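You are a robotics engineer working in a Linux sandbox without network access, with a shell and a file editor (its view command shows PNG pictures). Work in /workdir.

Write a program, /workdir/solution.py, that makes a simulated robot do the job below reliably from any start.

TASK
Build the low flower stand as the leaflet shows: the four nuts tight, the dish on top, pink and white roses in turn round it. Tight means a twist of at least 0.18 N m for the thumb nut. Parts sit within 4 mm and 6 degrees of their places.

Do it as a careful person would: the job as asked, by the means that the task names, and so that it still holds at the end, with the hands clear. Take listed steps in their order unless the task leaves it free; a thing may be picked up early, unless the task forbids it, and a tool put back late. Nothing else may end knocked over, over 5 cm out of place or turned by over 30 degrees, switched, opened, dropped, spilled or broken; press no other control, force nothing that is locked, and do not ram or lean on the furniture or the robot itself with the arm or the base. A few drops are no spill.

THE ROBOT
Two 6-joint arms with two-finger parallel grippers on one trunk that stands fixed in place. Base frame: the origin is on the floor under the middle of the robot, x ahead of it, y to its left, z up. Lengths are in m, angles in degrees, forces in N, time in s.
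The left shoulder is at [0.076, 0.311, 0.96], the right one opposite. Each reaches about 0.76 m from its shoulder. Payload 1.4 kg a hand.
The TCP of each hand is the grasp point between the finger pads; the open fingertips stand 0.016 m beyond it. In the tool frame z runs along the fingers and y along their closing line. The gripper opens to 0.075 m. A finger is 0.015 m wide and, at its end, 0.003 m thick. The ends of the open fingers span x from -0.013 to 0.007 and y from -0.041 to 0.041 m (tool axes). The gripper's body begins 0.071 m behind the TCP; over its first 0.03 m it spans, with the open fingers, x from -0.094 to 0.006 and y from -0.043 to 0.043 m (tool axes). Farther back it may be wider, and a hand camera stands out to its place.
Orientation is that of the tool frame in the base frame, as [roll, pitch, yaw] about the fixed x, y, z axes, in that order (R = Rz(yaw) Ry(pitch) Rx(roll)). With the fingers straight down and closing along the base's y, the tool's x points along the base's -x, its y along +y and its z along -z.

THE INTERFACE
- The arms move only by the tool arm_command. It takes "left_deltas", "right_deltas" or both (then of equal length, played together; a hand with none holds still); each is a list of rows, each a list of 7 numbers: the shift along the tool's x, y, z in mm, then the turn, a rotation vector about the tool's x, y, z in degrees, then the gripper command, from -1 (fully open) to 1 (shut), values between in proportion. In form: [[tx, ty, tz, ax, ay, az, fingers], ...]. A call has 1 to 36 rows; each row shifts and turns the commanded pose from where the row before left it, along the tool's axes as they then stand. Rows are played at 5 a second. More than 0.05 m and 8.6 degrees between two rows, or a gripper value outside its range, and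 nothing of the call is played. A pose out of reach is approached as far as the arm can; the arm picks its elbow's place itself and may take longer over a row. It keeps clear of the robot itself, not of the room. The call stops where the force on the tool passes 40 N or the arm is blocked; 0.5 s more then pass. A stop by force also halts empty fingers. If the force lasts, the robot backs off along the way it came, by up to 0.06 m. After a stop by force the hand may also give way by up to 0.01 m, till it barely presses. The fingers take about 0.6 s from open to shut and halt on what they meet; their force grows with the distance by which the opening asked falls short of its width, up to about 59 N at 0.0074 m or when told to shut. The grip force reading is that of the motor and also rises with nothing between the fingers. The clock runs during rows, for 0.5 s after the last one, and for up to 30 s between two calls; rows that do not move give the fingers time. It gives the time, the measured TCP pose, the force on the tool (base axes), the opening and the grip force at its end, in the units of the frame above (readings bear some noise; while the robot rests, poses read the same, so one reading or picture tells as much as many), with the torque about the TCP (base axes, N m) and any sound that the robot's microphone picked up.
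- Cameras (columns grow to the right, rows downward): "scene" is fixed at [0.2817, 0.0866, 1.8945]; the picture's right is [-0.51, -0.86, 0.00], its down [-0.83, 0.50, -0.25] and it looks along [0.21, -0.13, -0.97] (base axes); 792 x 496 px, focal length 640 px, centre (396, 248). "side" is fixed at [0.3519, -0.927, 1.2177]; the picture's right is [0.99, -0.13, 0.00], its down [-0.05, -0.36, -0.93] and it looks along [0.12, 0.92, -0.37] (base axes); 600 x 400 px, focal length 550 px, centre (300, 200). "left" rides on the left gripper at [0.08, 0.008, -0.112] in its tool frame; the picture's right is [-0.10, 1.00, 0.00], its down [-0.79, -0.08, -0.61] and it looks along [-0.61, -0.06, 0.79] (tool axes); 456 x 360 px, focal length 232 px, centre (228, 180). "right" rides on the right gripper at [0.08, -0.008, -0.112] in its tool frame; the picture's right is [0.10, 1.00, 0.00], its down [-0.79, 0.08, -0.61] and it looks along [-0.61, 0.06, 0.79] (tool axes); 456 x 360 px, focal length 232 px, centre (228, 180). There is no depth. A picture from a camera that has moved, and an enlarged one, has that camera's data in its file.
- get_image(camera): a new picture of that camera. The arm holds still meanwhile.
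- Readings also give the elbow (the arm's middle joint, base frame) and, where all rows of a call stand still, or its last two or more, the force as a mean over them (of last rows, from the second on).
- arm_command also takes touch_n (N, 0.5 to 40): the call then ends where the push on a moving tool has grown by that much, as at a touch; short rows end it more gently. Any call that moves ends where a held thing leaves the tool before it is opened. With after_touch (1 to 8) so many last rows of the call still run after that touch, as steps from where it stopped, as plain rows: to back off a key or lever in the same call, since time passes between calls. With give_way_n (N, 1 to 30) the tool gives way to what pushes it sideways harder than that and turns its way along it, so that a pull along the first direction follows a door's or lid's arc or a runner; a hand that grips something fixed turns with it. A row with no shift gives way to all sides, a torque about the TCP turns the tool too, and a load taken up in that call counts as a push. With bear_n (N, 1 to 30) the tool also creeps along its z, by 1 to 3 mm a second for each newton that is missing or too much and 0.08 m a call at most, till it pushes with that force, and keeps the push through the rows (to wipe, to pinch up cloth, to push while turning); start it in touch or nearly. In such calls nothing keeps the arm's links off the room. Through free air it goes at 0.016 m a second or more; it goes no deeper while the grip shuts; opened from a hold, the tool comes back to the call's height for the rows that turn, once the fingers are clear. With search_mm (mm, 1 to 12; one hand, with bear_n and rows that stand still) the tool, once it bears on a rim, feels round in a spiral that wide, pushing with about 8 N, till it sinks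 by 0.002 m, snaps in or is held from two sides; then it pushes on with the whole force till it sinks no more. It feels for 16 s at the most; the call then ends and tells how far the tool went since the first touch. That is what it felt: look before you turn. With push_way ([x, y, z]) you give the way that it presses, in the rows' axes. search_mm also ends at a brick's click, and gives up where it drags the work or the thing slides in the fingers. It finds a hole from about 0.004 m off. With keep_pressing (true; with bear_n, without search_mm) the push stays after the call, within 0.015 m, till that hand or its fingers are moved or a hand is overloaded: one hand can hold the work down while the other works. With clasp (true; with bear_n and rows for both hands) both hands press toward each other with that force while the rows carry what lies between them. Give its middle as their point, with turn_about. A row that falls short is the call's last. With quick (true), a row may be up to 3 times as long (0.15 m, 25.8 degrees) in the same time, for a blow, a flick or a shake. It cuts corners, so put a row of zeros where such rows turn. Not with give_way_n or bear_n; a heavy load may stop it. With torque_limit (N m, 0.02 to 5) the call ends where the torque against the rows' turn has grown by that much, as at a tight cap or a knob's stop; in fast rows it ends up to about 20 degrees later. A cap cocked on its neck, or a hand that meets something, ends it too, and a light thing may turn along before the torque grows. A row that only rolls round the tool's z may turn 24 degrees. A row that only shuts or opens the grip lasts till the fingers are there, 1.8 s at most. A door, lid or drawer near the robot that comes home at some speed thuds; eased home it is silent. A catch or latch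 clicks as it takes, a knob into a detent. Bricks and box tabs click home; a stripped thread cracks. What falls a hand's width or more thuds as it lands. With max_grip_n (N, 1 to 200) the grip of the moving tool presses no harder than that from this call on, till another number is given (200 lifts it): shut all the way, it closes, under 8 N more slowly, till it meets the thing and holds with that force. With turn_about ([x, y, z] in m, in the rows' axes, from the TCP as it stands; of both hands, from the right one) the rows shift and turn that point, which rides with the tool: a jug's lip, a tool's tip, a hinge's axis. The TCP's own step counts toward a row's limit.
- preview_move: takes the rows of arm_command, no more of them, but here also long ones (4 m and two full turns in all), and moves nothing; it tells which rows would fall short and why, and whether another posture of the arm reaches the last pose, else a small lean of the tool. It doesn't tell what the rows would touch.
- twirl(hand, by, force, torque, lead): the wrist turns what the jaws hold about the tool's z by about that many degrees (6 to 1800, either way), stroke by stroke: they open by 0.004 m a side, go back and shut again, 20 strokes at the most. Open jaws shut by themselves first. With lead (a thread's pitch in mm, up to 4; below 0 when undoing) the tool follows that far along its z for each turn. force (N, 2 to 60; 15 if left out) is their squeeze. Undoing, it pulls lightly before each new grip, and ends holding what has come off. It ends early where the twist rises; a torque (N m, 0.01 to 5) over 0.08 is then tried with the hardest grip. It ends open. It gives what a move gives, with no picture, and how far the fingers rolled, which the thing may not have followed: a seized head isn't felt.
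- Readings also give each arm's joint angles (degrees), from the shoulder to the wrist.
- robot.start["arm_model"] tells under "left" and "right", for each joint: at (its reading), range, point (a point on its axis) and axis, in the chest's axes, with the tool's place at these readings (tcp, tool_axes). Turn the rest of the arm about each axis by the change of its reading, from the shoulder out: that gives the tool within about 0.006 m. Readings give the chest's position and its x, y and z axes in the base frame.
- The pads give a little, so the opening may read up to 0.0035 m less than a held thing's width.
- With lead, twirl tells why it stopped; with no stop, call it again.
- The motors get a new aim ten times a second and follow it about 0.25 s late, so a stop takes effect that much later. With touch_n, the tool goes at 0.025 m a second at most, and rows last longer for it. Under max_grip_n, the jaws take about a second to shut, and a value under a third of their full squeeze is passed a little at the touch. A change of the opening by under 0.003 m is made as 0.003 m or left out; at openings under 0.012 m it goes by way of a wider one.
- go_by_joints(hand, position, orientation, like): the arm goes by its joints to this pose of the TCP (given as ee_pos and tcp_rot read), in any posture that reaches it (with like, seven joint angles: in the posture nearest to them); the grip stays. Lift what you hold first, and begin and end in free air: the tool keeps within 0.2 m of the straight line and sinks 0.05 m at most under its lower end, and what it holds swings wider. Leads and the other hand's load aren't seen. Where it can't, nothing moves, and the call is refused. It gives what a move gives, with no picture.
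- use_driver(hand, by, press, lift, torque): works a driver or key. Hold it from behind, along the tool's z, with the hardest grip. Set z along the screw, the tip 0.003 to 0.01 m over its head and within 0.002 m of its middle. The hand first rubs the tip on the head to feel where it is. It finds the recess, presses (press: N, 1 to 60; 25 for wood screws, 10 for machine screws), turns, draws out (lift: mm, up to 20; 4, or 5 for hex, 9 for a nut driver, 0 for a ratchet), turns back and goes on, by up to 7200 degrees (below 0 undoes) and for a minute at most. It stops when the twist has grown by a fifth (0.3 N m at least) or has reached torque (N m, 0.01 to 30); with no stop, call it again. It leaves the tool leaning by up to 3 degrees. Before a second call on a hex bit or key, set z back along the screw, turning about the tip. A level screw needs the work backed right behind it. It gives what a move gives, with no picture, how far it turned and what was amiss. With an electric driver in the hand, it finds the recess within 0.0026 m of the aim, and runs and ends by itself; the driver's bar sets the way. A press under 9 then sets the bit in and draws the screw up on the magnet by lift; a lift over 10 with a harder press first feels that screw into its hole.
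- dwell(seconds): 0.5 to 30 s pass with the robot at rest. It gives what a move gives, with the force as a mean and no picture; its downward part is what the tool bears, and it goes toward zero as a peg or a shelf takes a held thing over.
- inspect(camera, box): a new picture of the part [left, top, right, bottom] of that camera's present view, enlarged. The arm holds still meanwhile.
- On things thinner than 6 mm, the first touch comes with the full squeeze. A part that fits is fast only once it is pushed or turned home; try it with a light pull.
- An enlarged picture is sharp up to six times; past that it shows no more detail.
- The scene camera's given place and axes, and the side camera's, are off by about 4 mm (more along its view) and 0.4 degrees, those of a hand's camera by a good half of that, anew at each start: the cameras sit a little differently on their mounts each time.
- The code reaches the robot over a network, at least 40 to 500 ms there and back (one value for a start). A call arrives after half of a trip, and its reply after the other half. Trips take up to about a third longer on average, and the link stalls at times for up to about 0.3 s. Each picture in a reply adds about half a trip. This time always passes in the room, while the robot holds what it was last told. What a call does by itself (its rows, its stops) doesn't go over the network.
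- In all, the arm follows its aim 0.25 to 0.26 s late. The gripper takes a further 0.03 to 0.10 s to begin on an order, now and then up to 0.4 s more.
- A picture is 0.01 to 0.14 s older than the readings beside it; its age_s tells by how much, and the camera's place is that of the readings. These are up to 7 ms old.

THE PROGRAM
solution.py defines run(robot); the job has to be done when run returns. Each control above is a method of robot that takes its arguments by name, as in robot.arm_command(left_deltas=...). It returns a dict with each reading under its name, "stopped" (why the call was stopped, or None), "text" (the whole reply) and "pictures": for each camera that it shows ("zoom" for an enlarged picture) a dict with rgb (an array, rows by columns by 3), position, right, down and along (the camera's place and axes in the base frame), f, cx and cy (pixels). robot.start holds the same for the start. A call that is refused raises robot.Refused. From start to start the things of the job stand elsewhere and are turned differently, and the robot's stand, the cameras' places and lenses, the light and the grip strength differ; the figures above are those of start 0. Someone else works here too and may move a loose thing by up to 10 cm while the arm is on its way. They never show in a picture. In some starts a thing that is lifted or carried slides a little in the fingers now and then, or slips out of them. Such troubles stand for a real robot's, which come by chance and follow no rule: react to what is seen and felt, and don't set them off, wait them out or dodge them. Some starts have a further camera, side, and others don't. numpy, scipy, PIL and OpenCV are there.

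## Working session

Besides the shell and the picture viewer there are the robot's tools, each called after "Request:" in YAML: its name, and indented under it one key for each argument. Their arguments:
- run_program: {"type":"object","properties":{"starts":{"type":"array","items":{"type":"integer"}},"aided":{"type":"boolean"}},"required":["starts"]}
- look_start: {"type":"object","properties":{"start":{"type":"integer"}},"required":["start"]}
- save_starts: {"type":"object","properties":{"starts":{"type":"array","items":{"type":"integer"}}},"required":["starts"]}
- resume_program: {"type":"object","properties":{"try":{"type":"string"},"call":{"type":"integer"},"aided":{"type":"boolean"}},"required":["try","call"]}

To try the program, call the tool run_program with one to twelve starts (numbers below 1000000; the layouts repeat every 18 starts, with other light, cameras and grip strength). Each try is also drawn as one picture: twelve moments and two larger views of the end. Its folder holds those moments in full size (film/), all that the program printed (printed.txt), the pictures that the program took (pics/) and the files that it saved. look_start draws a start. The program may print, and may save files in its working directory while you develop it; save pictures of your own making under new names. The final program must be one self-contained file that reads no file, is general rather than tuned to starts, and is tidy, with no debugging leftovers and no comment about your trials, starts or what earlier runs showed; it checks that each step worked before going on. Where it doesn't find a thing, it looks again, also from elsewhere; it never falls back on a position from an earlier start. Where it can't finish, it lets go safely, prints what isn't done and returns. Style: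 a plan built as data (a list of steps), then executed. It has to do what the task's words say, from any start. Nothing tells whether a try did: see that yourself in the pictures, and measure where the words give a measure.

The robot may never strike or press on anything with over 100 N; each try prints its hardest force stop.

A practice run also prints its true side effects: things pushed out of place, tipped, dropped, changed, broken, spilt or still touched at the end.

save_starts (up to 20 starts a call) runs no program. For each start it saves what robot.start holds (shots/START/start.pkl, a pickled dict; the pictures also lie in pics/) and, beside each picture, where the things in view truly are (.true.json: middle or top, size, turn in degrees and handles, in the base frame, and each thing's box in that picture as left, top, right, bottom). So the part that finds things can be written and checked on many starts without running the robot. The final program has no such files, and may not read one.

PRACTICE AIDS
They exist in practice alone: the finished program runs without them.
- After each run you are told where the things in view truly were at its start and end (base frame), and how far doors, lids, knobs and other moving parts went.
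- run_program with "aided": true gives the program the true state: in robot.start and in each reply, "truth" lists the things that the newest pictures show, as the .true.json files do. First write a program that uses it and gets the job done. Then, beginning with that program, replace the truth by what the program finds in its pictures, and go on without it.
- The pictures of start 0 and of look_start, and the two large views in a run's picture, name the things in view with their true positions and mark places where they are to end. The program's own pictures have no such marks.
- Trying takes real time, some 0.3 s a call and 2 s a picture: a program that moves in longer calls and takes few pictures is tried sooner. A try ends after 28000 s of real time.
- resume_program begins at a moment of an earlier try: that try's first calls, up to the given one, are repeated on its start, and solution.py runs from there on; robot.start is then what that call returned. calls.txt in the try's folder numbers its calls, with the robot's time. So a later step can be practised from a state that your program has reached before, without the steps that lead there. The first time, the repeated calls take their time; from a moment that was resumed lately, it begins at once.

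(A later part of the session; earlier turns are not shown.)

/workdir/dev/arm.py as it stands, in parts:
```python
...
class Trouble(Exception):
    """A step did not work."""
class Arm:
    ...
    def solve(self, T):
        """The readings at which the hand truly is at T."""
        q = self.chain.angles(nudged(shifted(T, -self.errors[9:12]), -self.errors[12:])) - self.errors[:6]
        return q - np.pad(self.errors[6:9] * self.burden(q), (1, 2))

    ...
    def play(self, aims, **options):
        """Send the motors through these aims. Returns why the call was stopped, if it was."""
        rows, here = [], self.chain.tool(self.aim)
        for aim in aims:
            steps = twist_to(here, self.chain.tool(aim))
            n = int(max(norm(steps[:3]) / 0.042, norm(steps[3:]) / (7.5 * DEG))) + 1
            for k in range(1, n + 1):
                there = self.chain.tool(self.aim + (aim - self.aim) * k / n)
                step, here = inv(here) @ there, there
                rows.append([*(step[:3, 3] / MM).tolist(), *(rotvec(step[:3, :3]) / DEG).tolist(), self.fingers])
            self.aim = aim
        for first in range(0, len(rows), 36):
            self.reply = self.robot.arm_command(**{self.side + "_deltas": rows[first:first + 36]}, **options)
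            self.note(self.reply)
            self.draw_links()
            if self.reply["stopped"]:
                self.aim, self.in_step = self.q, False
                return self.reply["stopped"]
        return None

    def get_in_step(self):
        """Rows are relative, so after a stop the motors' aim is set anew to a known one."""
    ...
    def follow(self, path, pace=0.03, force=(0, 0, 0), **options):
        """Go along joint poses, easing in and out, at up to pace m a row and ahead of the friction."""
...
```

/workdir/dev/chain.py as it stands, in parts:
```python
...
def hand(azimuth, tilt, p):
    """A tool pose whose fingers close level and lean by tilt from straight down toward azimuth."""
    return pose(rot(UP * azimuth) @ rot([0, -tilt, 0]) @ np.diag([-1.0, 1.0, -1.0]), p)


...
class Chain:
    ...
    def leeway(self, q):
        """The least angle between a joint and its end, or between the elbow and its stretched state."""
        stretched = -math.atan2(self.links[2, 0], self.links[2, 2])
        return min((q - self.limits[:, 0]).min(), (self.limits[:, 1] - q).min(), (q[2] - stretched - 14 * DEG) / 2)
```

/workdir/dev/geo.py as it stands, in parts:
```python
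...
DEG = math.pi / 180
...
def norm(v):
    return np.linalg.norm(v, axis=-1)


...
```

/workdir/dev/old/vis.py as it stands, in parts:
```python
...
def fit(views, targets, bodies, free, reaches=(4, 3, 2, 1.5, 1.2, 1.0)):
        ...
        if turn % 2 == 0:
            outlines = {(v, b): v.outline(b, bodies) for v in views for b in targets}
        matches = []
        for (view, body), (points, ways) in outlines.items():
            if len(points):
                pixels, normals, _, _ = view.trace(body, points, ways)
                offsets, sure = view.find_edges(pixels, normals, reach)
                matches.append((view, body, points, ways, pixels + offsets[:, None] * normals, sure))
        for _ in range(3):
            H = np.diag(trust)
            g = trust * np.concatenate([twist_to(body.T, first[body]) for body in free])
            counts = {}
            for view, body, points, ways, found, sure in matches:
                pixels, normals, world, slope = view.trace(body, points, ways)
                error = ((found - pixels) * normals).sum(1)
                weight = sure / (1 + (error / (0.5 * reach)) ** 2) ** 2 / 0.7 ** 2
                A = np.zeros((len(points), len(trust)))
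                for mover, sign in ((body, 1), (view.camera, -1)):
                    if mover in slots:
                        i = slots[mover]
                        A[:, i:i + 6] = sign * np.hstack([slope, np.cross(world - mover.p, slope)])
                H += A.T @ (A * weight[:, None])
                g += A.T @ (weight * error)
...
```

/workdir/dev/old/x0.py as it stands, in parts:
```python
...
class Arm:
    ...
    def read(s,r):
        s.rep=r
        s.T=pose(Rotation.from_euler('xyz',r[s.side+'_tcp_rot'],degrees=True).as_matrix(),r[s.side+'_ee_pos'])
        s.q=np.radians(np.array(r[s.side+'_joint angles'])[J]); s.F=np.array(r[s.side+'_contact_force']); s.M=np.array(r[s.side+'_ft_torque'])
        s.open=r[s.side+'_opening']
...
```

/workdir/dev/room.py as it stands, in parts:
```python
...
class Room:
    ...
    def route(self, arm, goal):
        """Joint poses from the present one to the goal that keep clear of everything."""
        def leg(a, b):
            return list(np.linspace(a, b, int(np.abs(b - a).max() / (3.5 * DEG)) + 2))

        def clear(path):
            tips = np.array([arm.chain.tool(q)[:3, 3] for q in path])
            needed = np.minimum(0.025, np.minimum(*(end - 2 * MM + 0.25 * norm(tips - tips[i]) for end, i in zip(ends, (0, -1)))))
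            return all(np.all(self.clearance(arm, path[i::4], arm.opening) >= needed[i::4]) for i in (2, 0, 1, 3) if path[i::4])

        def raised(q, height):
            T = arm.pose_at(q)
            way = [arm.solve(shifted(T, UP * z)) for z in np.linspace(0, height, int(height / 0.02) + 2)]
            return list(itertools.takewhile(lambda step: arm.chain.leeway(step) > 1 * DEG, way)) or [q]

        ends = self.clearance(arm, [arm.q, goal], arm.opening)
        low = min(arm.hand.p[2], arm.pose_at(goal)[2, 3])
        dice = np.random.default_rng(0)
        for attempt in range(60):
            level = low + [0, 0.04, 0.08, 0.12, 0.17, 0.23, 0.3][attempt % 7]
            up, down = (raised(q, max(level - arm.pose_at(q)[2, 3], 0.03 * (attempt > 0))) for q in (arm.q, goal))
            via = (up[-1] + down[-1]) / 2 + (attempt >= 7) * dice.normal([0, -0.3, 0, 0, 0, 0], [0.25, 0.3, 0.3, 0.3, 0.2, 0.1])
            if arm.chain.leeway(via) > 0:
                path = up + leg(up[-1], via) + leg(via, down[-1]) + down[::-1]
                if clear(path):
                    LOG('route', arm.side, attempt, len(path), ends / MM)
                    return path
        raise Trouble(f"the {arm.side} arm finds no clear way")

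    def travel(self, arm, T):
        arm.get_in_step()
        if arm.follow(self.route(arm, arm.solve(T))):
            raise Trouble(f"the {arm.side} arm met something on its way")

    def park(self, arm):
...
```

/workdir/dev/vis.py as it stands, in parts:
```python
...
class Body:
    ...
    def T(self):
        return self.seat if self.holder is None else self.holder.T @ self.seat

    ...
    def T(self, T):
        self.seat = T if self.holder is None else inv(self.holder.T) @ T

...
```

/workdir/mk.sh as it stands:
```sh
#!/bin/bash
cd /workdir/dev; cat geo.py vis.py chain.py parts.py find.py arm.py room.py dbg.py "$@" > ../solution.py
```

```bash
cd /workdir; cat dev/work.py dev/e3.py dev/dbg.py
```

```text
# ---------------------------------------------------------------- taking and placing

# Where on the fingers (tool x, z) the part's axis lies and how high on the part (mm), its width there and
# the opening to come with (mm), the squeeze and the part's weight (N), the tilts that may be used (degrees),
# the angle after which the part looks the same (degrees) and how far it is lifted free (mm).
Grip = collections.namedtuple("Grip", "pinch height width opening squeeze weight tilts period lift")
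GRIPS = {
    "post": Grip((0, 3), 82, 12, 30, 40, 0.6, range(61, 77, 3), 90, 48),
    "plate": Grip((6, 13), 7, 36, 56, 59, 2.7, range(35, 56, 3), 90, 30),
    "nut": Grip((6, 14), 3, 25, 42, 25, 0.7, range(20, 61, 5), 0, 25),
    "dish": Grip((0, 3), 92, 40, 62, 59, 2.6, range(40, 76, 5), 45, 35),
    "rose": Grip((0, 6), 47, 38, 50, 15, 0.1, range(40, 76, 5), 0, 35),
}


def stance(T, grip, azimuth, tilt):
    """The hand's pose that holds an upright part standing at T."""
    R = hand(azimuth, tilt, np.zeros(3))[:3, :3]
    return pose(R, apply(T, UP * grip.height * MM) - R @ np.array([grip.pinch[0], 0, grip.pinch[1]]) * MM)


def backed(T, distance):
    return shifted(T, -distance * T[:3, 2])


class Work:
    def __init__(self, robot):
        self.room = Room(robot)

    def ease(self, arm, part, T, H, opening):
        """How easily the hand gets to H, where it holds the part standing at T, and away: 0 or less if not at all."""
        grip, room = GRIPS[part.name], self.room
        lifted = shifted(H, UP * grip.lift * MM)
        if min(arm.chain.leeway(arm.chain.angles(X)) for X in (H, lifted)) < 0:
            return -1.0
        qs = [arm.solve(X) for X in (H, backed(H, 0.02), backed(H, 0.05), lifted)]
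        leeway = min(arm.chain.leeway(q) for q in qs)
        if leeway < 2 * DEG:
            return -1.0
        ignore = [part, room.other(arm).hand, room.other(arm).links]
        gap = room.clearance(arm, qs, opening * MM, ignore, slack=grip.height < 10).min()
        return min(gap / (10 * MM), leeway / (12 * DEG), 1.0) + 0.1 * gap / 0.03 + 0.1 * leeway

    def choose(self, arm, part, goal, place_tilts=None):
        """The easiest way to take a part and to hold it at its goal: the ease, and the hand's pose at both."""
        grip = GRIPS[part.name]
        turn = yaw_of(goal) - yaw_of(part.T)
        azimuths = (yaw_of(part.T) + np.arange(4) * math.pi / 2) if part.name == "post" else np.arange(-120, 121, 7.5) * DEG
        best = (-1.0, None, None)
        for tilt in np.array(place_tilts or grip.tilts) * DEG:
            @functools.lru_cache(maxsize=None)
            def placing(degrees):
                H = stance(goal, grip, degrees * DEG, tilt)
                return self.ease(arm, part, goal, H, grip.width + 10), H

            takes = [(self.ease(arm, part, part.T, stance(part.T, grip, a, tilt), grip.opening), a) for a in azimuths]
            for taking, azimuth in sorted(takes, reverse=True):
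                if taking <= max(best[0], 0):
                    break
                ends = azimuth + turn + np.arange(0, 360, grip.period) * DEG if grip.period else azimuths
                ease, H = max((placing(round(wrap(end) / DEG, 3)) for end in ends), key=lambda option: option[0])
                if min(ease, taking) > best[0]:
                    best = (min(ease, taking), stance(part.T, grip, azimuth, tilt), H)
        return best

    def take(self, arm, part, H):
        """Grip a part with the hand at H and lift it free."""
        room, grip = self.room, GRIPS[part.name]
        hold = inv(part.T) @ H
        arm.fingers = 1 - 2 * grip.opening * MM / WIDE
        room.travel(arm, backed(H, 0.05))
        free = {part: doubt(1.0, 1.0, 0.01, 0.5) if part.holder else doubt(2, 1, 0.01, 0.01)}
        for distance in (0.05, 0.015):
            room.look([arm], part.p + np.array([(x, y, z) for x in (-.06, .06) for y in (-.06, .06) for z in (0, 0.1)]), free)
            arm.glide(backed(part.T @ hold, 0.015 if distance > 0.02 else 0))
            LOG('glide miss', twist_to(arm.hand.T, backed(part.T @ hold, 0.015 if distance > 0.02 else 0)) / U)
        arm.settle(part.T @ hold)
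        LOG('settle miss', twist_to(arm.hand.T, part.T @ hold) / U, arm.trim / DEG)
        arm.shut(grip.squeeze)
        LOG('shut', arm.opening, arm.reply[arm.side + '_gripper_force'], twist_to(arm.hand.T, part.T @ hold) / U)
        part.T = shifted(part.T, -arm.hand.T[:3, 1] * (apply(inv(arm.hand.T), apply(part.T, UP * grip.height * MM))[1]))
        part.ride(arm.hand)
        arm.held, arm.load = part, grip.weight
        up = shifted(arm.hand.T, UP * grip.lift * MM)
        arm.glide(up, 0.006)
        LOG('lift miss', twist_to(arm.hand.T, up) / U, arm.opening)

    def sight(self, arm, points):
        """Measure the held part against the things round these points, from both hands."""
        self.room.look([arm, self.room.other(arm)], points, {arm.held: doubt(1.2, 1.0)})

    def hover(self, arm, T, points, within):
        """Bring the held part to T, in free air, by what both hands' cameras show."""
        part = arm.held
        for attempt in range(6):
            if attempt == 0:
                arm.glide(T @ inv(part.seat))
            arm.settle(T @ inv(part.seat), within, centre=part.seat)
            self.sight(arm, points)
            miss = twist_to(part.T, T)
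            LOG('hover', miss / U, arm.trim / DEG)
            if norm(miss[:2]) < within and abs(miss[2]) < 1.5 * MM and norm(miss[3:]) < 1 * DEG:
                break
def run(robot):
    robot=Counted(robot);t=time.time()
    w=begin(robot);room=w.room;L,R=room.arms;base=room.named('base')[0];arm=L
    for k in (3,0,2,1):
        checkpoint(w)
        part=min([p for p in room.named('post') if p.holder is not base],key=lambda b:b.p[0])
        goal=base.T@upright(SOCKETS[k]+UP*SOCKET_FLOOR)
        e,H,H2=w.choose(arm,part,goal);LOG('ease',e,H[:3,2],H2[:3,2])
        w.take(arm,part,H);goal=upright(goal[:3,3],yaw_of(H2@inv(part.seat)))
        goal=upright(goal[:3,3],yaw_of(base.T)+round((yaw_of(goal)-yaw_of(base.T))/(math.pi/2))*math.pi/2)
        mouth=shifted(goal,UP*.02)
        room.travel(arm,shifted(mouth,UP*.015)@inv(part.seat))
        room.watch(arm,np.array([mouth[:3,3],mouth[:3,3]+UP*.05]))
        pts=around(mouth[:3,3],.02,-.02,.06)
        w.sight(arm,pts);LOG('first',twist_to(part.T,shifted(mouth,UP*.015))/U)
        for peck in range(4):
            w.hover(arm,shifted(mouth,UP*.003),pts,.5*MM)
            arm.glide(shifted(mouth,-UP*.005)@inv(part.seat),.003);LOG('down',twist_to(mouth,part.T)/U,arm.wrench)
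            arm.shiver(arm.solve(shifted(mouth,-UP*.005)@inv(part.seat)));LOG('shiver',twist_to(mouth,part.T)/U,arm.wrench)
            if part.p[2]<mouth[2,3]-.002: break
        for z in (12,20,26):
            arm.glide(shifted(mouth,-UP*z*MM)@inv(part.seat),.003);arm.shiver(arm.solve(shifted(mouth,-UP*z*MM)@inv(part.seat)));LOG('deeper',z,twist_to(mouth,part.T)/U,arm.wrench)
        for F in (3,8,14):
            q=arm.q.copy();arm.shiver(q,force=-F*UP);LOG('press',F,twist_to(mouth,part.T)/U,arm.wrench)
        arm.shiver(arm.q.copy())
        w.sight(arm,pts);LOG('seen',twist_to(mouth,part.T)/U)
        arm.open_to(.03);part.ride(base);arm.held=None;arm.load=0
        arm.glide(backed(arm.hand.T,.05))
        room.look([R],around(mouth[:3,3],.02,-.02,.17),{part:doubt(.3,1,2,1)});LOG('end',twist_to(mouth,part.T)/U)
        LOG(time.time()-t)
    checkpoint(w)
def overlay(view, targets, bodies, scale=1, flip=False):
    im = cv2.resize(view.rgb.astype(np.uint8), None, fx=scale, fy=scale, interpolation=cv2.INTER_CUBIC)[:, :, ::-1].copy()
    for b in targets:
        P, W = view.outline(b, bodies)
        if not len(P): continue
        px, n, _, _ = view.trace(b, P, W)
        off, sure = view.find_edges(px, n, 1.0)
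        for u, o, s in zip(px, off, sure):
            c = (255, 0, 0) if abs(o) < 1 and s > .2 else (255, 0, 255)
            cv2.circle(im, tuple(int(v) for v in ((u + .5) * scale - .5) * 16), 16, c, -1, cv2.LINE_AA, 4)
    return im[::-1, ::-1] if flip else im
def montage(ims, cols, name):
    h = max(i.shape[0] for i in ims); w = max(i.shape[1] for i in ims)
    W = np.zeros((h * ((len(ims) + cols - 1) // cols), w * cols, 3), np.uint8)
    for k, i in enumerate(ims): W[h * (k // cols):h * (k // cols) + i.shape[0], w * (k % cols):w * (k % cols) + i.shape[1]] = i
    cv2.imwrite(name, W)
import pickle, time
np.set_printoptions(precision=2, suppress=True, linewidth=220)
U = np.array([MM] * 3 + [DEG] * 3)
_log = []; _n = [0]; CALLS = [0]
def LOG(*a):
    if not _log: _log.append(open('log.txt', 'w'))
    print('[%d]' % CALLS[0], *a, file=_log[0], flush=True)
def SHOW(name, views, targets, bodies=None):
    _n[0] += 1
    ims = [overlay(v, targets, targets if bodies is None else bodies, 2 if v.size[0] < 500 else 1, v.size[0] < 500) for v in views]
    montage(ims, min(len(ims), 2 if len(ims) < 5 else 3), 'd%03d_%s.jpg' % (_n[0], name))
class Counted:
    def __init__(s, r): s._r = r; s.start = r.start; s.Refused = r.Refused
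    def __getattr__(s, k):
        if k.startswith('_'): raise AttributeError(k)
        def f(**kw):
            CALLS[0] += 1
            r = getattr(s._r, k)(**kw)
            extra = {a: b for a, b in r.items() if not a.startswith(('left_', 'right_', 'chest', 'clock', 'text', 'pictures', 'stopped', 'truth')) and 'allow a turn' not in a and 'times; it' not in a and a != 'taken'}
            if r.get('stopped') or extra: LOG('  !!', k, r.get('stopped'), extra)
            return r
        return f
KEEP = []
def keep(name, view, room):
    KEEP.append(dict(name=name, rgb=view.rgb.astype(np.uint8), f=view.f, cx=view.centre[0] + .5, cy=view.centre[1] + .5, cam=view.camera.T, things=[(t.name, t.T) for t in room.things], hands=[(a.hand.T, a.opening) for a in room.arms]))
    pickle.dump(KEEP, open('keep.pkl', 'wb'))
    cv2.imwrite('k%03d_%s.png' % (len(KEEP), name), view.rgb.astype(np.uint8)[::-1, ::-1, ::-1] if view.size[0] < 500 else view.rgb.astype(np.uint8)[:, :, ::-1])
def checkpoint(w):
    room = w.room; r = room.robot
    room.robot = None
    for a in room.arms: a.robot = None; a.reply = None
    shapes = {}
    for t in room.things: shapes[t] = t.shape; t.shape = None
    class P(pickle.Pickler):
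        def persistent_id(s, o): return o.__name__ if isinstance(o, type) and o.__name__ in ('Work', 'Room', 'Arm', 'Body', 'View', 'Chain', 'Shape') else None
        def reducer_override(s, o):
            if type(o).__name__ in ('Work', 'Room', 'Arm', 'Body', 'View', 'Chain', 'Shape'): return (object.__new__, (type(o),), {k: v for k, v in o.__dict__.items() if k not in ('views',)})
            return NotImplemented
    with open('ck%d.pkl' % CALLS[0], 'wb') as f: P(f).dump(w)
    room.robot = r
    for a in room.arms: a.robot = r
    for t in room.things: t.shape = shapes[t]
    LOG('CHECKPOINT')
def restore(robot, run, call):
    import glob
    class Un(pickle.Unpickler):
        def persistent_load(s, n): return globals()[n]
    w = Un(open(glob.glob('/workdir/runs/%s*/ck%d.pkl' % (run, call))[0], 'rb')).load(); CALLS[0] = call
    w.room.robot = robot
    for a in w.room.arms: a.robot = robot
    for t in w.room.things: t.shape = SHAPES[t.name]
    return w
def begin(robot):
    w=Work(robot);room=w.room
    for a in room.arms: room.park(a); room.find_fingers(a)
    room.survey()
    for a in room.arms:
        for az,tilt,p in ((0,25,(.36,.26,1.05)),(-30,45,(.42,.2,1.04))):
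            room.travel(a,hand(a.sign*az*DEG,tilt*DEG,np.array(p)*[1,a.sign,1]));room.fix(a)
        room.park(a)
    return w
def around(p,r,lo,hi): return p+np.array([(x,y,z) for x in(-r,r) for y in(-r,r) for z in(lo,hi)])
```

```bash
cd /workdir; cat dev/vis.py dev/parts.py dev/find.py
```

```text
# ---------------------------------------------------------------- shapes

CORNERS = [(1, 1), (-1, 1), (-1, -1), (1, -1)]
FACETS = unit(np.array([way for way in itertools.product((-1.0, 0.0, 1.0), repeat=3) if any(way)]))


class Shape:
    """Edges that a camera can see, and convex lumps that hide edges and stand in the way."""

    def __init__(self):
        self.lines, self.rings, self.skins, self.lumps, self.hulls = [], [], [], [], []

    def lump(self, corners):
        corners = np.asarray(corners, float)
        planes = np.unique(ConvexHull(corners).equations.round(7), axis=0)
        middle = (corners.min(0) + corners.max(0)) / 2
        self.lumps.append((planes, middle, norm(corners - middle).max()))
        self.hulls.append(corners[ConvexHull(corners).simplices])
        return self

    def ball(self, middle, radius):
        self.lumps.append((np.column_stack([FACETS, -FACETS @ middle - radius]), middle, 1.15 * radius))
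        return self

    def square(self, x, y, z, half_x, half_y):
        corners = [np.array([x + a * half_x, y + b * half_y, z]) for a, b in CORNERS]
        self.lines += [(corners[i - 1], corners[i]) for i in range(4)]
        return corners

    def box(self, x, y, half_x, half_y, low, high):
        below, above = (self.square(x, y, z, half_x, half_y) for z in (low, high))
        self.lines += list(zip(below, above))
        return self.lump(below + above)

    def ring(self, x, y, z, radius):
        self.rings.append((np.array([x, y, z]), radius))
        return self

    def lathe(self, profile, x=0.0, y=0.0, outline=True):
        """A convex solid of revolution; the profile lists (radius, height) from below."""
        if outline:
            self.skins += [(np.array([x, y, 0.0]), a, b) for a, b in zip(profile, profile[1:])]
        angles = np.arange(16) * math.pi / 8
        return self.lump([(x + r * math.cos(a), y + r * math.sin(a), z) for r, z in profile for a in angles])

    def edges(self, eye, step):
        """Points on the edges as seen from eye, about step apart, and their directions."""
        points, ways = [np.zeros((0, 3))], [np.zeros((0, 3))]

        def spread(length, least=2):
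            n = int(np.clip(round(length / step), least, 48))
            return (np.arange(n) + 0.5) / n

        for a, b in self.lines:
            s = 0.1 + 0.8 * spread(math.dist(a, b))
            points.append(a + s[:, None] * (b - a))
            ways.append(np.tile(b - a, (len(s), 1)))
        for middle, radius in self.rings:
            s = 2 * math.pi * spread(2 * math.pi * radius, 10)
            points.append(middle + radius * np.stack([np.cos(s), np.sin(s), 0 * s], 1))
            ways.append(np.stack([-np.sin(s), np.cos(s), 0 * s], 1))
        for middle, (r0, z0), (r1, z1) in self.skins:
            e = eye - middle
            cosine = (r0 + (r1 - r0) * (e[2] - z0) / (z1 - z0)) / max(math.hypot(e[0], e[1]), 1e-6)
            if abs(cosine) < 1:
                s = spread(math.hypot(r1 - r0, z1 - z0), 1)
                for sign in (1, -1):
                    out = heading(math.atan2(e[1], e[0]) + sign * math.acos(cosine))
                    a, b = middle + r0 * out + z0 * UP, middle + r1 * out + z1 * UP
                    points.append(a + s[:, None] * (b - a))
                    ways.append(np.tile(b - a, (len(s), 1)))
        return np.vstack(points), unit(np.vstack(ways))

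    def bounds(self):
        """A ball round all the lumps."""
        corners = np.array([middle + sign * radius for _, middle, radius in self.lumps for sign in (1, -1)])
        centre = (corners.min(0) + corners.max(0)) / 2
        return centre, max(math.dist(middle, centre) + radius for _, middle, radius in self.lumps)

    def surface(self):
        """Points all over the lumps, the closer together the smaller the lump."""
        points = []
        for triangles, (_, _, radius) in zip(self.hulls, self.lumps):
            step = np.clip(radius / 4, 5 * MM, 11 * MM)
            spread = [triangles.reshape(-1, 3)]
            for triangle in triangles:
                n = int(norm(triangle - np.roll(triangle, 1, 0)).max() / step) + 1
                spread.append(np.array([(i, j, n - i - j) for i in range(n + 1) for j in range(n + 1 - i)]) @ triangle / n)
            spread = np.vstack(spread)
            points.append(spread[np.unique(np.round(spread / step), axis=0, return_index=True)[1]])
        return np.vstack(points)

    def hides(self, points, eye, margin=-0.15 * MM):
        hidden = np.zeros(len(points), bool)
        rays = eye - points
        lengths = (rays * rays).sum(1)
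        for planes, middle, radius in self.lumps:
            along = np.clip(((middle - points) * rays).sum(1) / lengths, 0, 1)
            near = np.flatnonzero(~hidden & (norm(points + along[:, None] * rays - middle) < radius + abs(margin)))
            if len(near):
                height = points[near] @ planes[:, :3].T + planes[:, 3] - margin
                rate = rays[near] @ planes[:, :3].T
                t = -height / np.where(np.abs(rate) < 1e-12, 1e-12, rate)
                enter = np.where(rate < 0, t, 0).max(1)
                leave = np.where(rate >= 0, t, 1).min(1)
                hidden[near] = np.maximum(enter, 0) < np.minimum(leave, 1)
        return hidden

    def clearance(self, points, beyond):
        """A lower bound of each point's distance from the lumps; a rough one past beyond."""
        gap = np.full(len(points), 1.0)
        for planes, middle, radius in self.lumps:
            rough = norm(points - middle) - radius
            near = rough < beyond
            if near.any():
                rough[near] = np.maximum(rough[near], (points[near] @ planes[:, :3].T + planes[:, 3]).max(1))
            gap = np.minimum(gap, rough)
        return gap


class Body:
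    """A shape at a pose. With a holder it rides on that body."""

    def __init__(self, name, shape, T, holder=None, margin=-0.15 * MM):
        self.name, self.shape, self.holder, self.margin = name, shape, holder, margin
        self.T = T

    @property
    def T(self):
        return self.seat if self.holder is None else self.holder.T @ self.seat

    @T.setter
    def T(self, T):
        self.seat = T if self.holder is None else inv(self.holder.T) @ T

    @property
    def p(self):
        return self.T[:3, 3]

    def ride(self, holder):
        T, self.holder = self.T, holder
        self.T = T

    def lineage(self):
        return [self] + (self.holder.lineage() if self.holder else [])


# ---------------------------------------------------------------- pictures

PAD = 120


def camera_pose(picture):
    u, _, v = np.linalg.svd(np.column_stack([picture["right"], picture["down"], picture["along"]]))
    return pose(u @ v, picture["position"])


class View:
    """One picture. Its camera is a Body, shared by all pictures taken from that very place."""

    def __init__(self, picture, camera, screens=()):
        self.rgb = np.asarray(picture["rgb"], np.float32)
        self.smooth = cv2.GaussianBlur(self.rgb, (0, 0), 0.7)
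        self.f, self.centre = picture["f"], np.array([picture["cx"], picture["cy"]]) - 0.5
        self.size = np.array(self.rgb.shape[1::-1])
        self.camera, self.screens, self.maps = camera, list(screens), None

    def project(self, points):
        c = apply(inv(self.camera.T), points)
        return self.centre + self.f * c[..., :2] / np.maximum(c[..., 2:], 1e-3)

    def ray(self, pixel):
        flat = (np.asarray(pixel, float) - self.centre) / self.f
        return np.concatenate([flat, np.ones_like(flat[..., :1])], -1) @ self.camera.T[:3, :3].T

    def on_level(self, pixel, z):
        ray = self.ray(pixel)
        return self.camera.p + ray * (z - self.camera.p[2]) / ray[..., 2:]

    def colours(self, pixels):
        pixels = np.asarray(pixels, np.float32)
        grid = pixels.reshape(pixels.shape[0], -1, 2)
        found = cv2.remap(self.smooth, grid[..., 0], grid[..., 1], cv2.INTER_CUBIC, borderMode=cv2.BORDER_REPLICATE)
        return found.reshape(*pixels.shape[:-1], 3)

    def shows(self, points, bodies, border=4):
        pixels = self.project(points)
        seen = np.all((pixels > border) & (pixels < self.size - 1 - border), 1)
        seen &= (points - self.camera.p) @ self.camera.T[:3, 2] > 0.02
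        for body in itertools.chain(bodies, self.screens):
            if seen.any():
                back = inv(body.T)
                seen[seen] = ~body.shape.hides(apply(back, points[seen]), apply(back, self.camera.p), body.margin)
        return seen

    def outline(self, body, bodies, spacing=6.0):
        """The visible edge points of a body and their directions, in the body's frame."""
        eye = apply(inv(body.T), self.camera.p)
        points, ways = body.shape.edges(eye, spacing * max(norm(eye), 0.1) / self.f)
        keep = norm(np.cross(ways, unit(points - eye))) > 0.15
        keep[keep] = self.shows(apply(body.T, points[keep]), bodies)
        return points[keep], ways[keep]

    def trace(self, body, points, ways):
        """Pixels and edge normals of such points, and how a shift of each point moves its edge."""
        R = self.camera.T[:3, :3]
        world = apply(body.T, points)
        c = (world - self.camera.p) @ R
        flat = c[:, :2] / c[:, 2:]
        d = ways @ body.T[:3, :3].T @ R
        along = unit(d[:, :2] - flat * d[:, 2:])
        normals = along[:, ::-1] * [1, -1]
        slope = np.column_stack([normals, -(normals * flat).sum(1)]) * (self.f / c[:, 2:]) @ R.T
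        return self.centre + self.f * flat, normals, world, slope

    def find_edges(self, pixels, normals, reach):
        """For each pixel, how far along its normal the likeliest edge lies, and how sure that is."""
        offsets = np.arange(-int(2 * reach) - 3, int(2 * reach) + 4) * 1.0
        sideways = np.array([-1.5, 0, 1.5])[None, None, :, None] * (normals[:, ::-1] * [1, -1])[:, None, None]
        profile = self.colours(pixels[:, None, None] + offsets[None, :, None, None] * normals[:, None, None]
                               + sideways).mean(2)
        steep = norm(profile[:, 2:] - profile[:, :-2]) / 2
        before, here, after = steep[:, :-2], steep[:, 1:-1], steep[:, 2:]
        where = offsets[2:-2] + 0.5 * (before - after) / np.minimum(before - 2 * here + after, -1e-6)
        sure = here ** 2 / (here ** 2 + 6.0 ** 2) * ((here >= before) & (here > after) & (here > 2.5))
        best = np.argmax(sure * np.exp(-0.5 * (where / reach) ** 2) * (1 + here / 100), 1)
        rows = np.arange(len(pixels))
        return np.where(sure[rows, best] > 0, where[rows, best], 99.0), sure[rows, best]

    def edge_maps(self):
        """For twelve directions, how much each pixel looks like an edge with that normal."""
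        if self.maps is None:
            dx, dy = (cv2.Sobel(self.smooth, cv2.CV_32F, *d, scale=1 / 8) for d in ((1, 0), (0, 1)))
            xx, xy, yy = (dx * dx).sum(2), (dx * dy).sum(2), (dy * dy).sum(2)
            self.maps = []
            for k in range(12):
                c, s = math.cos(k * math.pi / 12), math.sin(k * math.pi / 12)
                power = np.maximum(c * c * xx + 2 * c * s * xy + s * s * yy, 0)
                fits = power / (power + 8.0 ** 2) * (power / (xx + yy + 1e-3)) ** 3
                fits = cv2.GaussianBlur(fits, (0, 0), 0.8) - 0.7 * cv2.GaussianBlur(fits, (0, 0), 4.0)
                self.maps.append(np.pad(fits, PAD))
        return self.maps

    def best_shift(self, pixels, normals, reach):
        """The shift of up to reach pixels that lays these edges best on the picture's, and its score."""
        reach = int(min(reach, PAD - 20))
        maps = self.edge_maps()
        bins = np.round(np.arctan2(normals[:, 1], normals[:, 0]) * 12 / math.pi).astype(int) % 12
        score = np.zeros((2 * reach + 1, 2 * reach + 1), np.float32)
        corners = np.clip(np.round(pixels), -19, self.size + 18).astype(int) + PAD - reach
        for k, (x, y) in zip(bins, corners):
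            score += maps[k][y:y + 2 * reach + 1, x:x + 2 * reach + 1]
        y, x = np.mgrid[-reach:reach + 1, -reach:reach + 1]
        score *= 1 - 0.15 * (x ** 2 + y ** 2) / reach ** 2
        best = np.unravel_index(np.argmax(score), score.shape)
        return np.array([x[best], y[best]], float), float(score[best])


def doubt(shift, turn, height=None, lean=None):
    """The covariance of a pose in base axes, from standard deviations in mm and degrees."""
    height, lean = shift if height is None else height, turn if lean is None else lean
    return np.diag([shift * MM, shift * MM, height * MM, lean * DEG, lean * DEG, turn * DEG]) ** 2


def fit(views, targets, bodies, free, reaches=(4, 3, 2, 1.5, 1.2, 1.0), first=None):
    """Move the free bodies till the targets' edges lie on those in the views.

    free maps each to the doubt of its first seat. Returns, for each view and target, how many
    edge points are in sight and how many of them were found.
    """
    slots = {body: slice(6 * i, 6 * i + 6) for i, body in enumerate(free)}
    first = first or {body: body.seat for body in free}
    trust = block_diag(*[np.linalg.inv(covariance) for covariance in free.values()])
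    for turn, reach in enumerate(reaches):
        if turn % 2 == 0:
            outlines = {(v, b): v.outline(b, bodies) for v in views for b in targets}
        matches = []
        for (view, body), (points, ways) in outlines.items():
            if len(points):
                pixels, normals, _, _ = view.trace(body, points, ways)
                offsets, sure = view.find_edges(pixels, normals, reach)
                matches.append((view, body, points, ways, pixels + offsets[:, None] * normals, sure))
        for _ in range(2):
            H = trust.copy()
            g = trust @ np.concatenate([twist_to(body.T, body.T @ inv(body.seat) @ first[body]) for body in free])
            counts = {}
            for view, body, points, ways, found, sure in matches:
                pixels, normals, world, slope = view.trace(body, points, ways)
                error = ((found - pixels) * normals).sum(1)
                weight = sure / (1 + (error / (0.5 * reach)) ** 2) ** 2 / 0.7 ** 2
                A = np.zeros((len(points), len(trust)))
                for movers, sign in ((body.lineage(), 1), (view.camera.lineage(), -1)):
                    for mover in filter(slots.get, movers):
                        A[:, slots[mover]] += sign * np.hstack([slope, np.cross(world - mover.p, slope)])
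                H += A.T @ (A * weight[:, None])
                g += A.T @ (weight * error)
                counts[view, body] = (len(points), int(((np.abs(error) < 1.0) & (sure > 0.2)).sum()))
            step = np.linalg.solve(H, g)
            for body, slot in slots.items():
                body.T = nudged(body.T, step[slot])
    covariance = np.linalg.inv(H)
    for body, slot in slots.items():
        body.doubt = covariance[slot, slot]
    return counts


def seek(view, mover, covariance, targets, bodies, reach, guesses=None, tries=1):
    """Move one body till the targets lie on their edges, which may be up to reach pixels from a guess."""
    first, centre, found = mover.seat, mover.p, []
    outlines = [(b, *view.outline(b, bodies, 5.0)) for b in targets]
    if sum(len(points) for _, points, _ in outlines) < 8:
        return 0, 0
    for mover.T in guesses or [mover.T]:
        traces = [view.trace(*outline) for outline in outlines]
        pixels, normals, world = (np.vstack([t[i] for t in traces]) for i in range(3))
        shift, score = view.best_shift(pixels, normals, reach)
        point, sign = world.mean(0), -1 if mover in view.camera.lineage() else 1
        slopes = (view.project(point + MM * np.eye(3)) - view.project(point)).T / MM
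        A = sign * np.hstack([slopes, np.cross(point - centre, slopes)])
        found.append((score, nudged(mover.T, covariance @ A.T @ np.linalg.solve(A @ covariance @ A.T + np.eye(2), shift))))
    results = []
    for _, mover.T in sorted(found, key=lambda f: -f[0])[:tries]:
        counts = fit([view], targets, bodies, {mover: covariance}, (3, 2.5, 2, 1.5, 1.2, 1), {mover: first})
        results.append((tally(counts), mover.seat, mover.doubt))
    count, mover.seat, mover.doubt = max(results, key=lambda r: r[0][1])
    return count


def tally(counts, view=None, body=None):
    """Edge points in sight and edge points found, of one view or body or of all."""
    rows = [n for (v, b), n in counts.items() if view in (None, v) and body in (None, b)]
    return sum(n[0] for n in rows), sum(n[1] for n in rows)


# ---------------------------------------------------------------- the kit, in mm

def turned_part(profile, shape=None, outline=True):
    return (shape or Shape()).lathe(np.array(profile) * MM, outline=outline)


def block(half_x, half_y, height):
    return Shape().box(0, 0, half_x * MM, half_y * MM, 0, height * MM)


TABLE = 0.74
SOCKETS = [np.array([a * 66, b * 66, 0]) * MM for a, b in CORNERS]
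HOLES = [58 * MM * heading((22.5 + 45 * k) * DEG) for k in range(8)]
POST_SLOTS = [np.array([x, 0, 8]) * MM for x in (-81, -27, 27, 81)]
ROSE_SLOTS = [np.array([x, y, 8]) * MM for x in (-90, -30, 30, 90) for y in (-30, 30)]
SOCKET_TOP, SOCKET_FLOOR, SHOULDER, STUD_TIP = 40 * MM, 20 * MM, 170 * MM, 184 * MM
PLATE_TOP, BOSS_TOP, FOAM = 3 * MM, 23 * MM, 58 * MM


def base_shape():
    shape = block(82.5, 82.5, 20)
    for x, y, _ in SOCKETS:
        shape.box(x, y, 11 * MM, 11 * MM, 20 * MM, SOCKET_TOP).square(x, y, SOCKET_TOP, 6.15 * MM, 6.15 * MM)
    return shape


def plate_shape():
    shape = turned_part([(18, 3), (18, 18.5), (14.7, 23)], block(80, 80, 3))
    shape.ring(0, 0, PLATE_TOP, 18 * MM).ring(0, 0, BOSS_TOP, 14.7 * MM)
    for x, y, _ in SOCKETS:
        shape.ring(x, y, PLATE_TOP, 3.75 * MM)
    return shape


def dish_shape():
    shape = Shape()
    for profile in ([(33.8, 0), (33.8, 21)], [(62, 22), (68.7, 28), (79.1, 58)], [(12, 58), (12, 80.7)],
                    [(14.8, 80.7), (17.8, 88.5)]):
        turned_part(profile, shape)
    turned_part([(17.8, 88.5), (20, 95), (10, 104)], shape, outline=False)
    for radius, z in ((33.8, 0), (79.2, 58.7), (75.7, 58.7), (12, 58), (14.8, 80.7)):
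        shape.ring(0, 0, z * MM, radius * MM)
    for x, y, _ in HOLES:
        shape.ring(x, y, FOAM, 4 * MM)
    return shape


def rose_shape():
    shape = turned_part([(14.6, 36.6), (16.3, 43)], turned_part([(3.3, 0.5), (3.3, 36.6)]))
    turned_part([(16.3, 43), (19, 49), (10, 57)], shape, outline=False)
    return shape.ring(0, 0, 0, 2.7 * MM).ring(0, 0, 36.6 * MM, 14.6 * MM)


def nut_shape():
    shape = turned_part([(12.4, 0), (12.4, 13.3), (10.9, 16.8), (6.4, 20.6), (2, 22)])
    return shape.ring(0, 0, 0, 12.4 * MM).ring(0, 0, 13.3 * MM, 12.4 * MM)


def post_shape():
    shape = Shape().box(0, 0, 6 * MM, 6 * MM, 1 * MM, SHOULDER)
    shape.square(0, 0, 0, 5 * MM, 5 * MM)
    return turned_part([(2.9, 170), (2.9, 180), (0.8, 184)], shape)


SHAPES = {"base": base_shape(), "plate": plate_shape(), "dish": dish_shape(), "rose": rose_shape(), "nut": nut_shape(),
          "post": post_shape(), "post rack": block(110, 30, 41), "rose rack": block(115.5, 52.7, 28)}


@functools.lru_cache(maxsize=None)
def gripper_shape(opening):
    """The fingers, their carriers and the housing in the tool frame, at an opening in whole mm."""
    shape = Shape()
    for side in (1, -1):
        def corners(*rows):
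            return [np.array([x, side * (opening / 2 + y), z]) * MM for x, y, z in rows]
        tip = corners((6.2, 0, 15), (-5.7, 0, 15), (6.2, 2.9, 15), (-5.7, 2.9, 15))
        knee = corners((-27.5, 0, -14), (5.9, 7.8, -11.4), (6, 0, -14), (-27.5, 5, -14))
        root = corners((5.8, 26, -54.5), (6, 0, -55), (-80, 0, -55), (-80, 22, -55))
        shape.lump(tip + knee).lump(knee + root)
        shape.lines += [(tip[0], tip[1]), (tip[1], knee[0]), (tip[2], knee[1]), (knee[1], root[0]), (tip[0], tip[2])]
    for half, near, far in ((max(opening / 2 + 28, 45), -55, -71), (45, -71, -101)):
        shape.lump(np.array(list(itertools.product((-94, 7), (-half, half), (near, far)))) * MM)
    return shape


# ---------------------------------------------------------------- spotting things by their colours

GRID = np.stack(np.meshgrid(np.arange(0.05, 1.0, 0.003), np.arange(-0.75, 0.8, 0.003), indexing="ij"), -1)


def ramp(x, low, high):
    return np.clip((x - low) / (high - low), 0, 1)


def tints(rgb):
    """How much each place of a view from above looks like each tint."""
    r, g, b = np.moveaxis(rgb, -1, 0)
    bright = np.maximum((r + g + b) / 3, 1)
    ground = cv2.morphologyEx(cv2.GaussianBlur(bright, (0, 0), 2), cv2.MORPH_OPEN, np.ones((61, 61)))
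    light, warm = ramp(bright / ground, 1.3, 1.7), ramp((r - b) / bright, 0.16, 0.34)
    dark = (1 - light) * (1 - warm)
    return {"dark": dark * ramp(ground, 170, 140), "any": 1 - dark, "gold": 0.4 * (1 - dark) + 0.6 * warm,
            "pale": light * (1 - ramp((r - b) / bright, 0.18, 0.3)), "green": ramp((2 * g - r - b) / bright, 0.35, 0.55)}


def oblong(half_x, half_y, n):
    """Points round an oblong, n a side."""
    s = np.linspace(-1, 1, n, endpoint=False)
    one = np.ones(n)
    return np.vstack([np.column_stack(side) for side in ((s, one), (one, -s), (-s, -one), (-one, s))]) * [half_x, half_y]


def circle(radius, n):
    return np.array([radius * heading(2 * math.pi * k / n)[:2] for k in range(n)])


def patch(half_x, half_y, rim):
    inside = np.vstack([oblong(half_x - 7, half_y - 7, 7), oblong(0.6 * half_x, 0.3 * half_y, 2)])
    return inside, oblong(half_x + rim, half_y + rim, 6)


# name: tint, level (mm), angle after which it looks the same (degrees), points of that tint, points on the table
LOOKS = {
    "dish": ("green", 58, 0, np.vstack([circle(68, 16), circle(42, 8)]), circle(90, 20)),
    "plate": ("any", 3, 90, *patch(80, 80, 8)),
    "base": ("pale", 20, 90, np.vstack([oblong(74, 40, 3), oblong(40, 74, 3)]), oblong(92, 92, 6)),
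    "rose rack": ("any", 24, 180, *patch(115, 52, 15)),
    "post rack": ("gold", 32, 180, *patch(112, 31, 12)),
    "nut": ("gold", 12, 0, np.vstack([circle(7, 8), circle(3, 4)]), circle(20, 12)),
}


def spot(view, name, known):
    """Scores and poses at which a thing may stand on the table, in what the known bodies leave in sight."""
    tint, level, period, inside, outside = LOOKS[name]
    points = np.dstack([GRID, np.full(GRID.shape[:2], TABLE + level * MM)])
    maps = tints(view.colours(view.project(points)))
    coarse = points[::2, ::2]
    seen = view.shows(coarse.reshape(-1, 3), known).reshape(coarse.shape[:2]).astype(np.uint8)
    seen = cv2.erode(cv2.resize(seen, GRID.shape[1::-1], interpolation=cv2.INTER_NEAREST), np.ones((3, 3))) > 0
    layers = [(np.pad(np.where(seen, maps[t], unseen), 50).astype(np.float32), offsets)
              for t, unseen, offsets in ((tint, 0.2, inside), ("dark", 0.7, outside))]
    yaws = np.arange(-period / 2, period / 2 + 0.1, 4) * DEG
    scores = np.full((len(yaws), *seen.shape), -1, np.float32)
    for score, yaw in zip(scores, yaws):
        for layer, offsets in layers:
            cells = np.round(offsets @ rot(UP * yaw)[:2, :2].T / 3).astype(int) + 50
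            score += sum(layer[i:i + len(score), j:j + score.shape[1]] for i, j in cells) / len(cells)
        score[:] = cv2.GaussianBlur(score, (0, 0), 1.0)
    best, found = scores.max(0), []
    while len(found) < 4 and best.max() > max([0.45] + [score - 0.3 for score, _ in found]):
        i, j = np.unravel_index(np.argmax(best), best.shape)
        found.append((float(best[i, j]), upright((*GRID[i, j], TABLE), yaws[np.argmax(scores[:, i, j])])))
        best[norm(GRID - GRID[i, j]) < norm(outside).min() * MM] = -1
    return found
```

```bash
cd /workdir; ls runs/014*; grep -n -v settle runs/014*/log.txt | cut -c1-400 | sed -n 14,40p; sed -n 28,38p runs/014*/calls.txt | cut -c1-300
```

```text
calls.txt
ck23.pkl
ck231.pkl
d001_fingers.jpg
d002_fingers.jpg
d003_survey.jpg
d004_look.jpg
d005_look.jpg
d006_look.jpg
d007_look.jpg
d008_look.jpg
d009_look.jpg
d010_look.jpg
d011_look.jpg
d012_look.jpg
d013_look.jpg
d014_look.jpg
d015_look.jpg
d016_look.jpg
d017_look.jpg
d018_look.jpg
d019_look.jpg
d020_look.jpg
d021_look.jpg
d022_look.jpg
d023_look.jpg
d024_look.jpg
d025_look.jpg
d026_look.jpg
d027_look.jpg
d028_look.jpg
d029_look.jpg
d030_look.jpg
d031_look.jpg
d032_look.jpg
film
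film.png
log.txt
pics
printed.txt
solution.py
14:[13] survey [('dish', (234, 218)), ('base', (1121, 1085)), ('plate', (663, 516)), ('rose rack', (298, 282)), ('post rack', (488, 482)), ('nut', (60, 48)), ('nut', (105, 76)), ('nut', (59, 16)), ('nut', (50, 42))] [-1.43 -3.9  -1.13]
15:[13] route left 0 22 [30. 30.]
16:[15] lock left 636 566 [-5.82 -7.21  5.55 -0.72 -2.56  1.49]
17:[15] route left 0 14 [30. 30.]
18:[17] lock left 518 416 [ 0.03  1.81 -0.68  0.34 -0.09  0.21]
19:[17] route left 0 24 [30. 30.]
20:[18] route right 0 24 [30. 30.]
21:[20] lock right 559 502 [-3.97 -4.56  3.19  0.82 -1.27  2.48]
22:[20] route right 0 16 [30. 30.]
23:[22] lock right 584 501 [-0.14 -0.79 -1.26 -0.36  0.18 -0.22]
24:[22] route right 0 24 [30. 30.]
25:[23] CHECKPOINT
26:[23] ease 1.0886986047176426 [ 0.87 -0.22 -0.44] [ 0.9   0.01 -0.44]
27:[23] route left 1 27 [30. 30.]
28:[25] lock left 595 516 [-5.87  0.85  0.46  0.28  0.39  0.11]
29:[25] look [('post', [(108, 99)], array([ 0.33, -0.01, -0.  ,  0.11,  0.16, -0.11]))]
30:[26] glide miss [ 1.31 -0.65  2.39 -0.21 -0.34 -0.11]
31:[27] lock left 636 536 [-0.46  0.26 -0.41  0.01  0.07  0.06]
32:[27] look [('post', [(110, 101)], array([-0.48,  0.42,  0.  , -0.  , -0.12,  0.18]))]
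33:[28] glide miss [ 0.49 -0.7   1.35 -0.03 -0.17 -0.24]
38:[31] shut 0.0114 36.6 [ 0.86 -0.08  1.27  0.01 -0.17 -0.05]
39:[32] lift miss [-1.14  0.38 -1.45  0.1   0.18  0.  ] 0.0114
40:[32] route left 9 59 [17.44 30.  ]
41:[33]   !! arm_command None {'left hand out of reach, approached as far as the arm can': 'row 28 (row 28: joint 4 at its end (1 is at the shoulder); short by 0.005 m and 5.0 degrees)'}
42:[34] watch 0.08 1.67 [ 0.56 -0.12  0.89]
43:[34] route right 0 30 [30. 30.]
44:[37] lock left 0 0 [0. 0. 0. 0. 0. 0.]
28 58.5 s arm_command
29 61.9 s arm_command
30 65.2 s arm_command
31 67.8 s arm_command
32 71.0 s arm_command
33 77.5 s arm_command
34 79.5 s arm_command
35 87.3 s arm_command
36 87.5 s inspect
37 87.9 s inspect
38 96.5 s arm_command
```

```bash
cd /workdir; python3 - <<'E'
import re
s=open('dev/arm.py').read()
s=s.replace('''            if self.reply["stopped"]:
                self.aim, self.in_step = self.q, False
                return self.reply["stopped"]
''','''            stop = self.reply["stopped"] or next((key for key in self.reply if "out of reach" in key), None)
            if stop:
                self.aim, self.in_step = self.q, False
                return stop
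''')
s=s.replace('''        for aim in aims:
            steps =''','''        for aim in np.clip(aims, *(self.chain.limits + [1 * DEG, -1 * DEG]).T):
            steps =''')
open('dev/arm.py','w').write(s)
s=open('dev/room.py').read()
s=s.replace("if arm.chain.leeway(via) > 0:","if arm.chain.leeway(via) > 4 * DEG:").replace("arm.chain.leeway(step) > 1 * DEG","arm.chain.leeway(step) > 3 * DEG")
s=s.replace('''        arm.get_in_step()
        if arm.follow(self.route(arm, arm.solve(T))):
            raise Trouble(f"the {arm.side} arm met something on its way")
''','''        for _ in range(3):
            arm.get_in_step()
            if not arm.follow(self.route(arm, arm.solve(T))) and norm(arm.hand.p - T[:3, 3]) < 0.02:
                return
            arm.in_step = False
        raise Trouble(f"the {arm.side} arm does not get to where it should")
''')
open('dev/room.py','w').write(s)
E
python3 - <<'E'
import pickle,numpy as np
s=pickle.load(open('/workdir/shots/0/start.pkl','rb'))
print(s['arm_model']['left']['range'], s['arm_model']['left']['at'])
E
./mk.sh work.py e3.py
```

```text
[[-148.0, 173.0], [-88.0, 118.0], [0.0, 0.0], [2.0, 175.0], [-88.0, 88.0], [2.0, 178.0], [-118.0, 118.0]] [-34.88, 4.71, 0.0, 101.29, 73.72, 90.69, -34.6]
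```

Request:
run_program:
  starts: [0]

```text
start 0: the program crashed; ended at 87 s after 36 calls; force stops 0; side effects: frame post is still touched; picture: runs/015_start0/film.png
truly, at the start (base frame, m): gilt post middle [0.706, 0.147, 0.84], turned -105.0 degrees; gilt post middle [0.654, 0.161, 0.84], turned -105.0 degrees; gilt post middle [0.601, 0.175, 0.84], turned -105.0 degrees; gilt post middle [0.549, 0.188, 0.84], turned -105.0 degrees; gilt top plate middle [0.651, 0.359, 0.751], turned -97.0 degrees; flower dish middle [0.657, -0.215, 0.792], turned -105.0 degrees; pink silk rose middle [0.425, -0.165, 0.776], turned -79.0 degrees; white silk rose middle [0.367, -0.176, 0.776], turned -79.0 degrees; pink silk rose middle [0.437, -0.223, 0.776], turned -79.0 degrees; white silk rose middle [0.378, -0.235, 0.776], turned -79.0 degrees; pink silk rose middle [0.449, -0.282, 0.776], turned -79.0 degrees; white silk rose middle [0.39, -0.294, 0.776], turned -79.0 degrees; pink silk rose middle [0.461, -0.341, 0.776], turned -79.0 degrees; white silk rose middle [0.402, -0.353, 0.776], turned -79.0 degrees; thumb nut middle [0.398, 0.273, 0.751], turned -77.0 degrees; thumb nut middle [0.508, 0.386, 0.751], turned -116.0 degrees
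truly, at the end (base frame, m): gilt post middle [0.706, 0.147, 0.84], turned -105.0 degrees; gilt post middle [0.654, 0.161, 0.84], turned -105.0 degrees; gilt post middle [0.601, 0.175, 0.84], turned -105.0 degrees; gilt post middle [0.468, -0.003, 0.782], turned 129.0 degrees; gilt top plate middle [0.651, 0.359, 0.751], turned -97.0 degrees; flower dish middle [0.657, -0.215, 0.792], turned -105.0 degrees; pink silk rose middle [0.425, -0.165, 0.776], turned -79.0 degrees; white silk rose middle [0.367, -0.176, 0.776], turned -79.0 degrees; pink silk rose middle [0.437, -0.223, 0.776], turned -79.0 degrees; white silk rose middle [0.378, -0.235, 0.776], turned -79.0 degrees; pink silk rose middle [0.449, -0.282, 0.776], turned -79.0 degrees; white silk rose middle [0.39, -0.294, 0.776], turned -79.0 degrees; pink silk rose middle [0.461, -0.341, 0.776], turned -79.0 degrees; white silk rose middle [0.402, -0.353, 0.776], turned -79.0 degrees; thumb nut middle [0.398, 0.273, 0.751], turned -77.0 degrees; thumb nut middle [0.508, 0.386, 0.751], turned -116.0 degrees
Traceback (most recent call last):
  File "solution.py", line 1252, in run
    room.travel(arm,shifted(mouth,UP*.015)@inv(part.seat))
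    ~~~~~~~~~~~^^^^^^^^^^^^^^^^^^^^^^^^^^^^^^^^^^^^^^^^^^^
  File "solution.py", line 1019, in travel
    if not arm.follow(self.route(arm, arm.solve(T))) and norm(arm.hand.p - T[:3, 3]) < 0.02:
                      ~~~~~~~~~~^^^^^^^^^^^^^^^^^^^
  File "solution.py", line 1014, in route
    raise Trouble(f"the {arm.side} arm finds no clear way")
<run_path>.Trouble: the left arm finds no clear way
```

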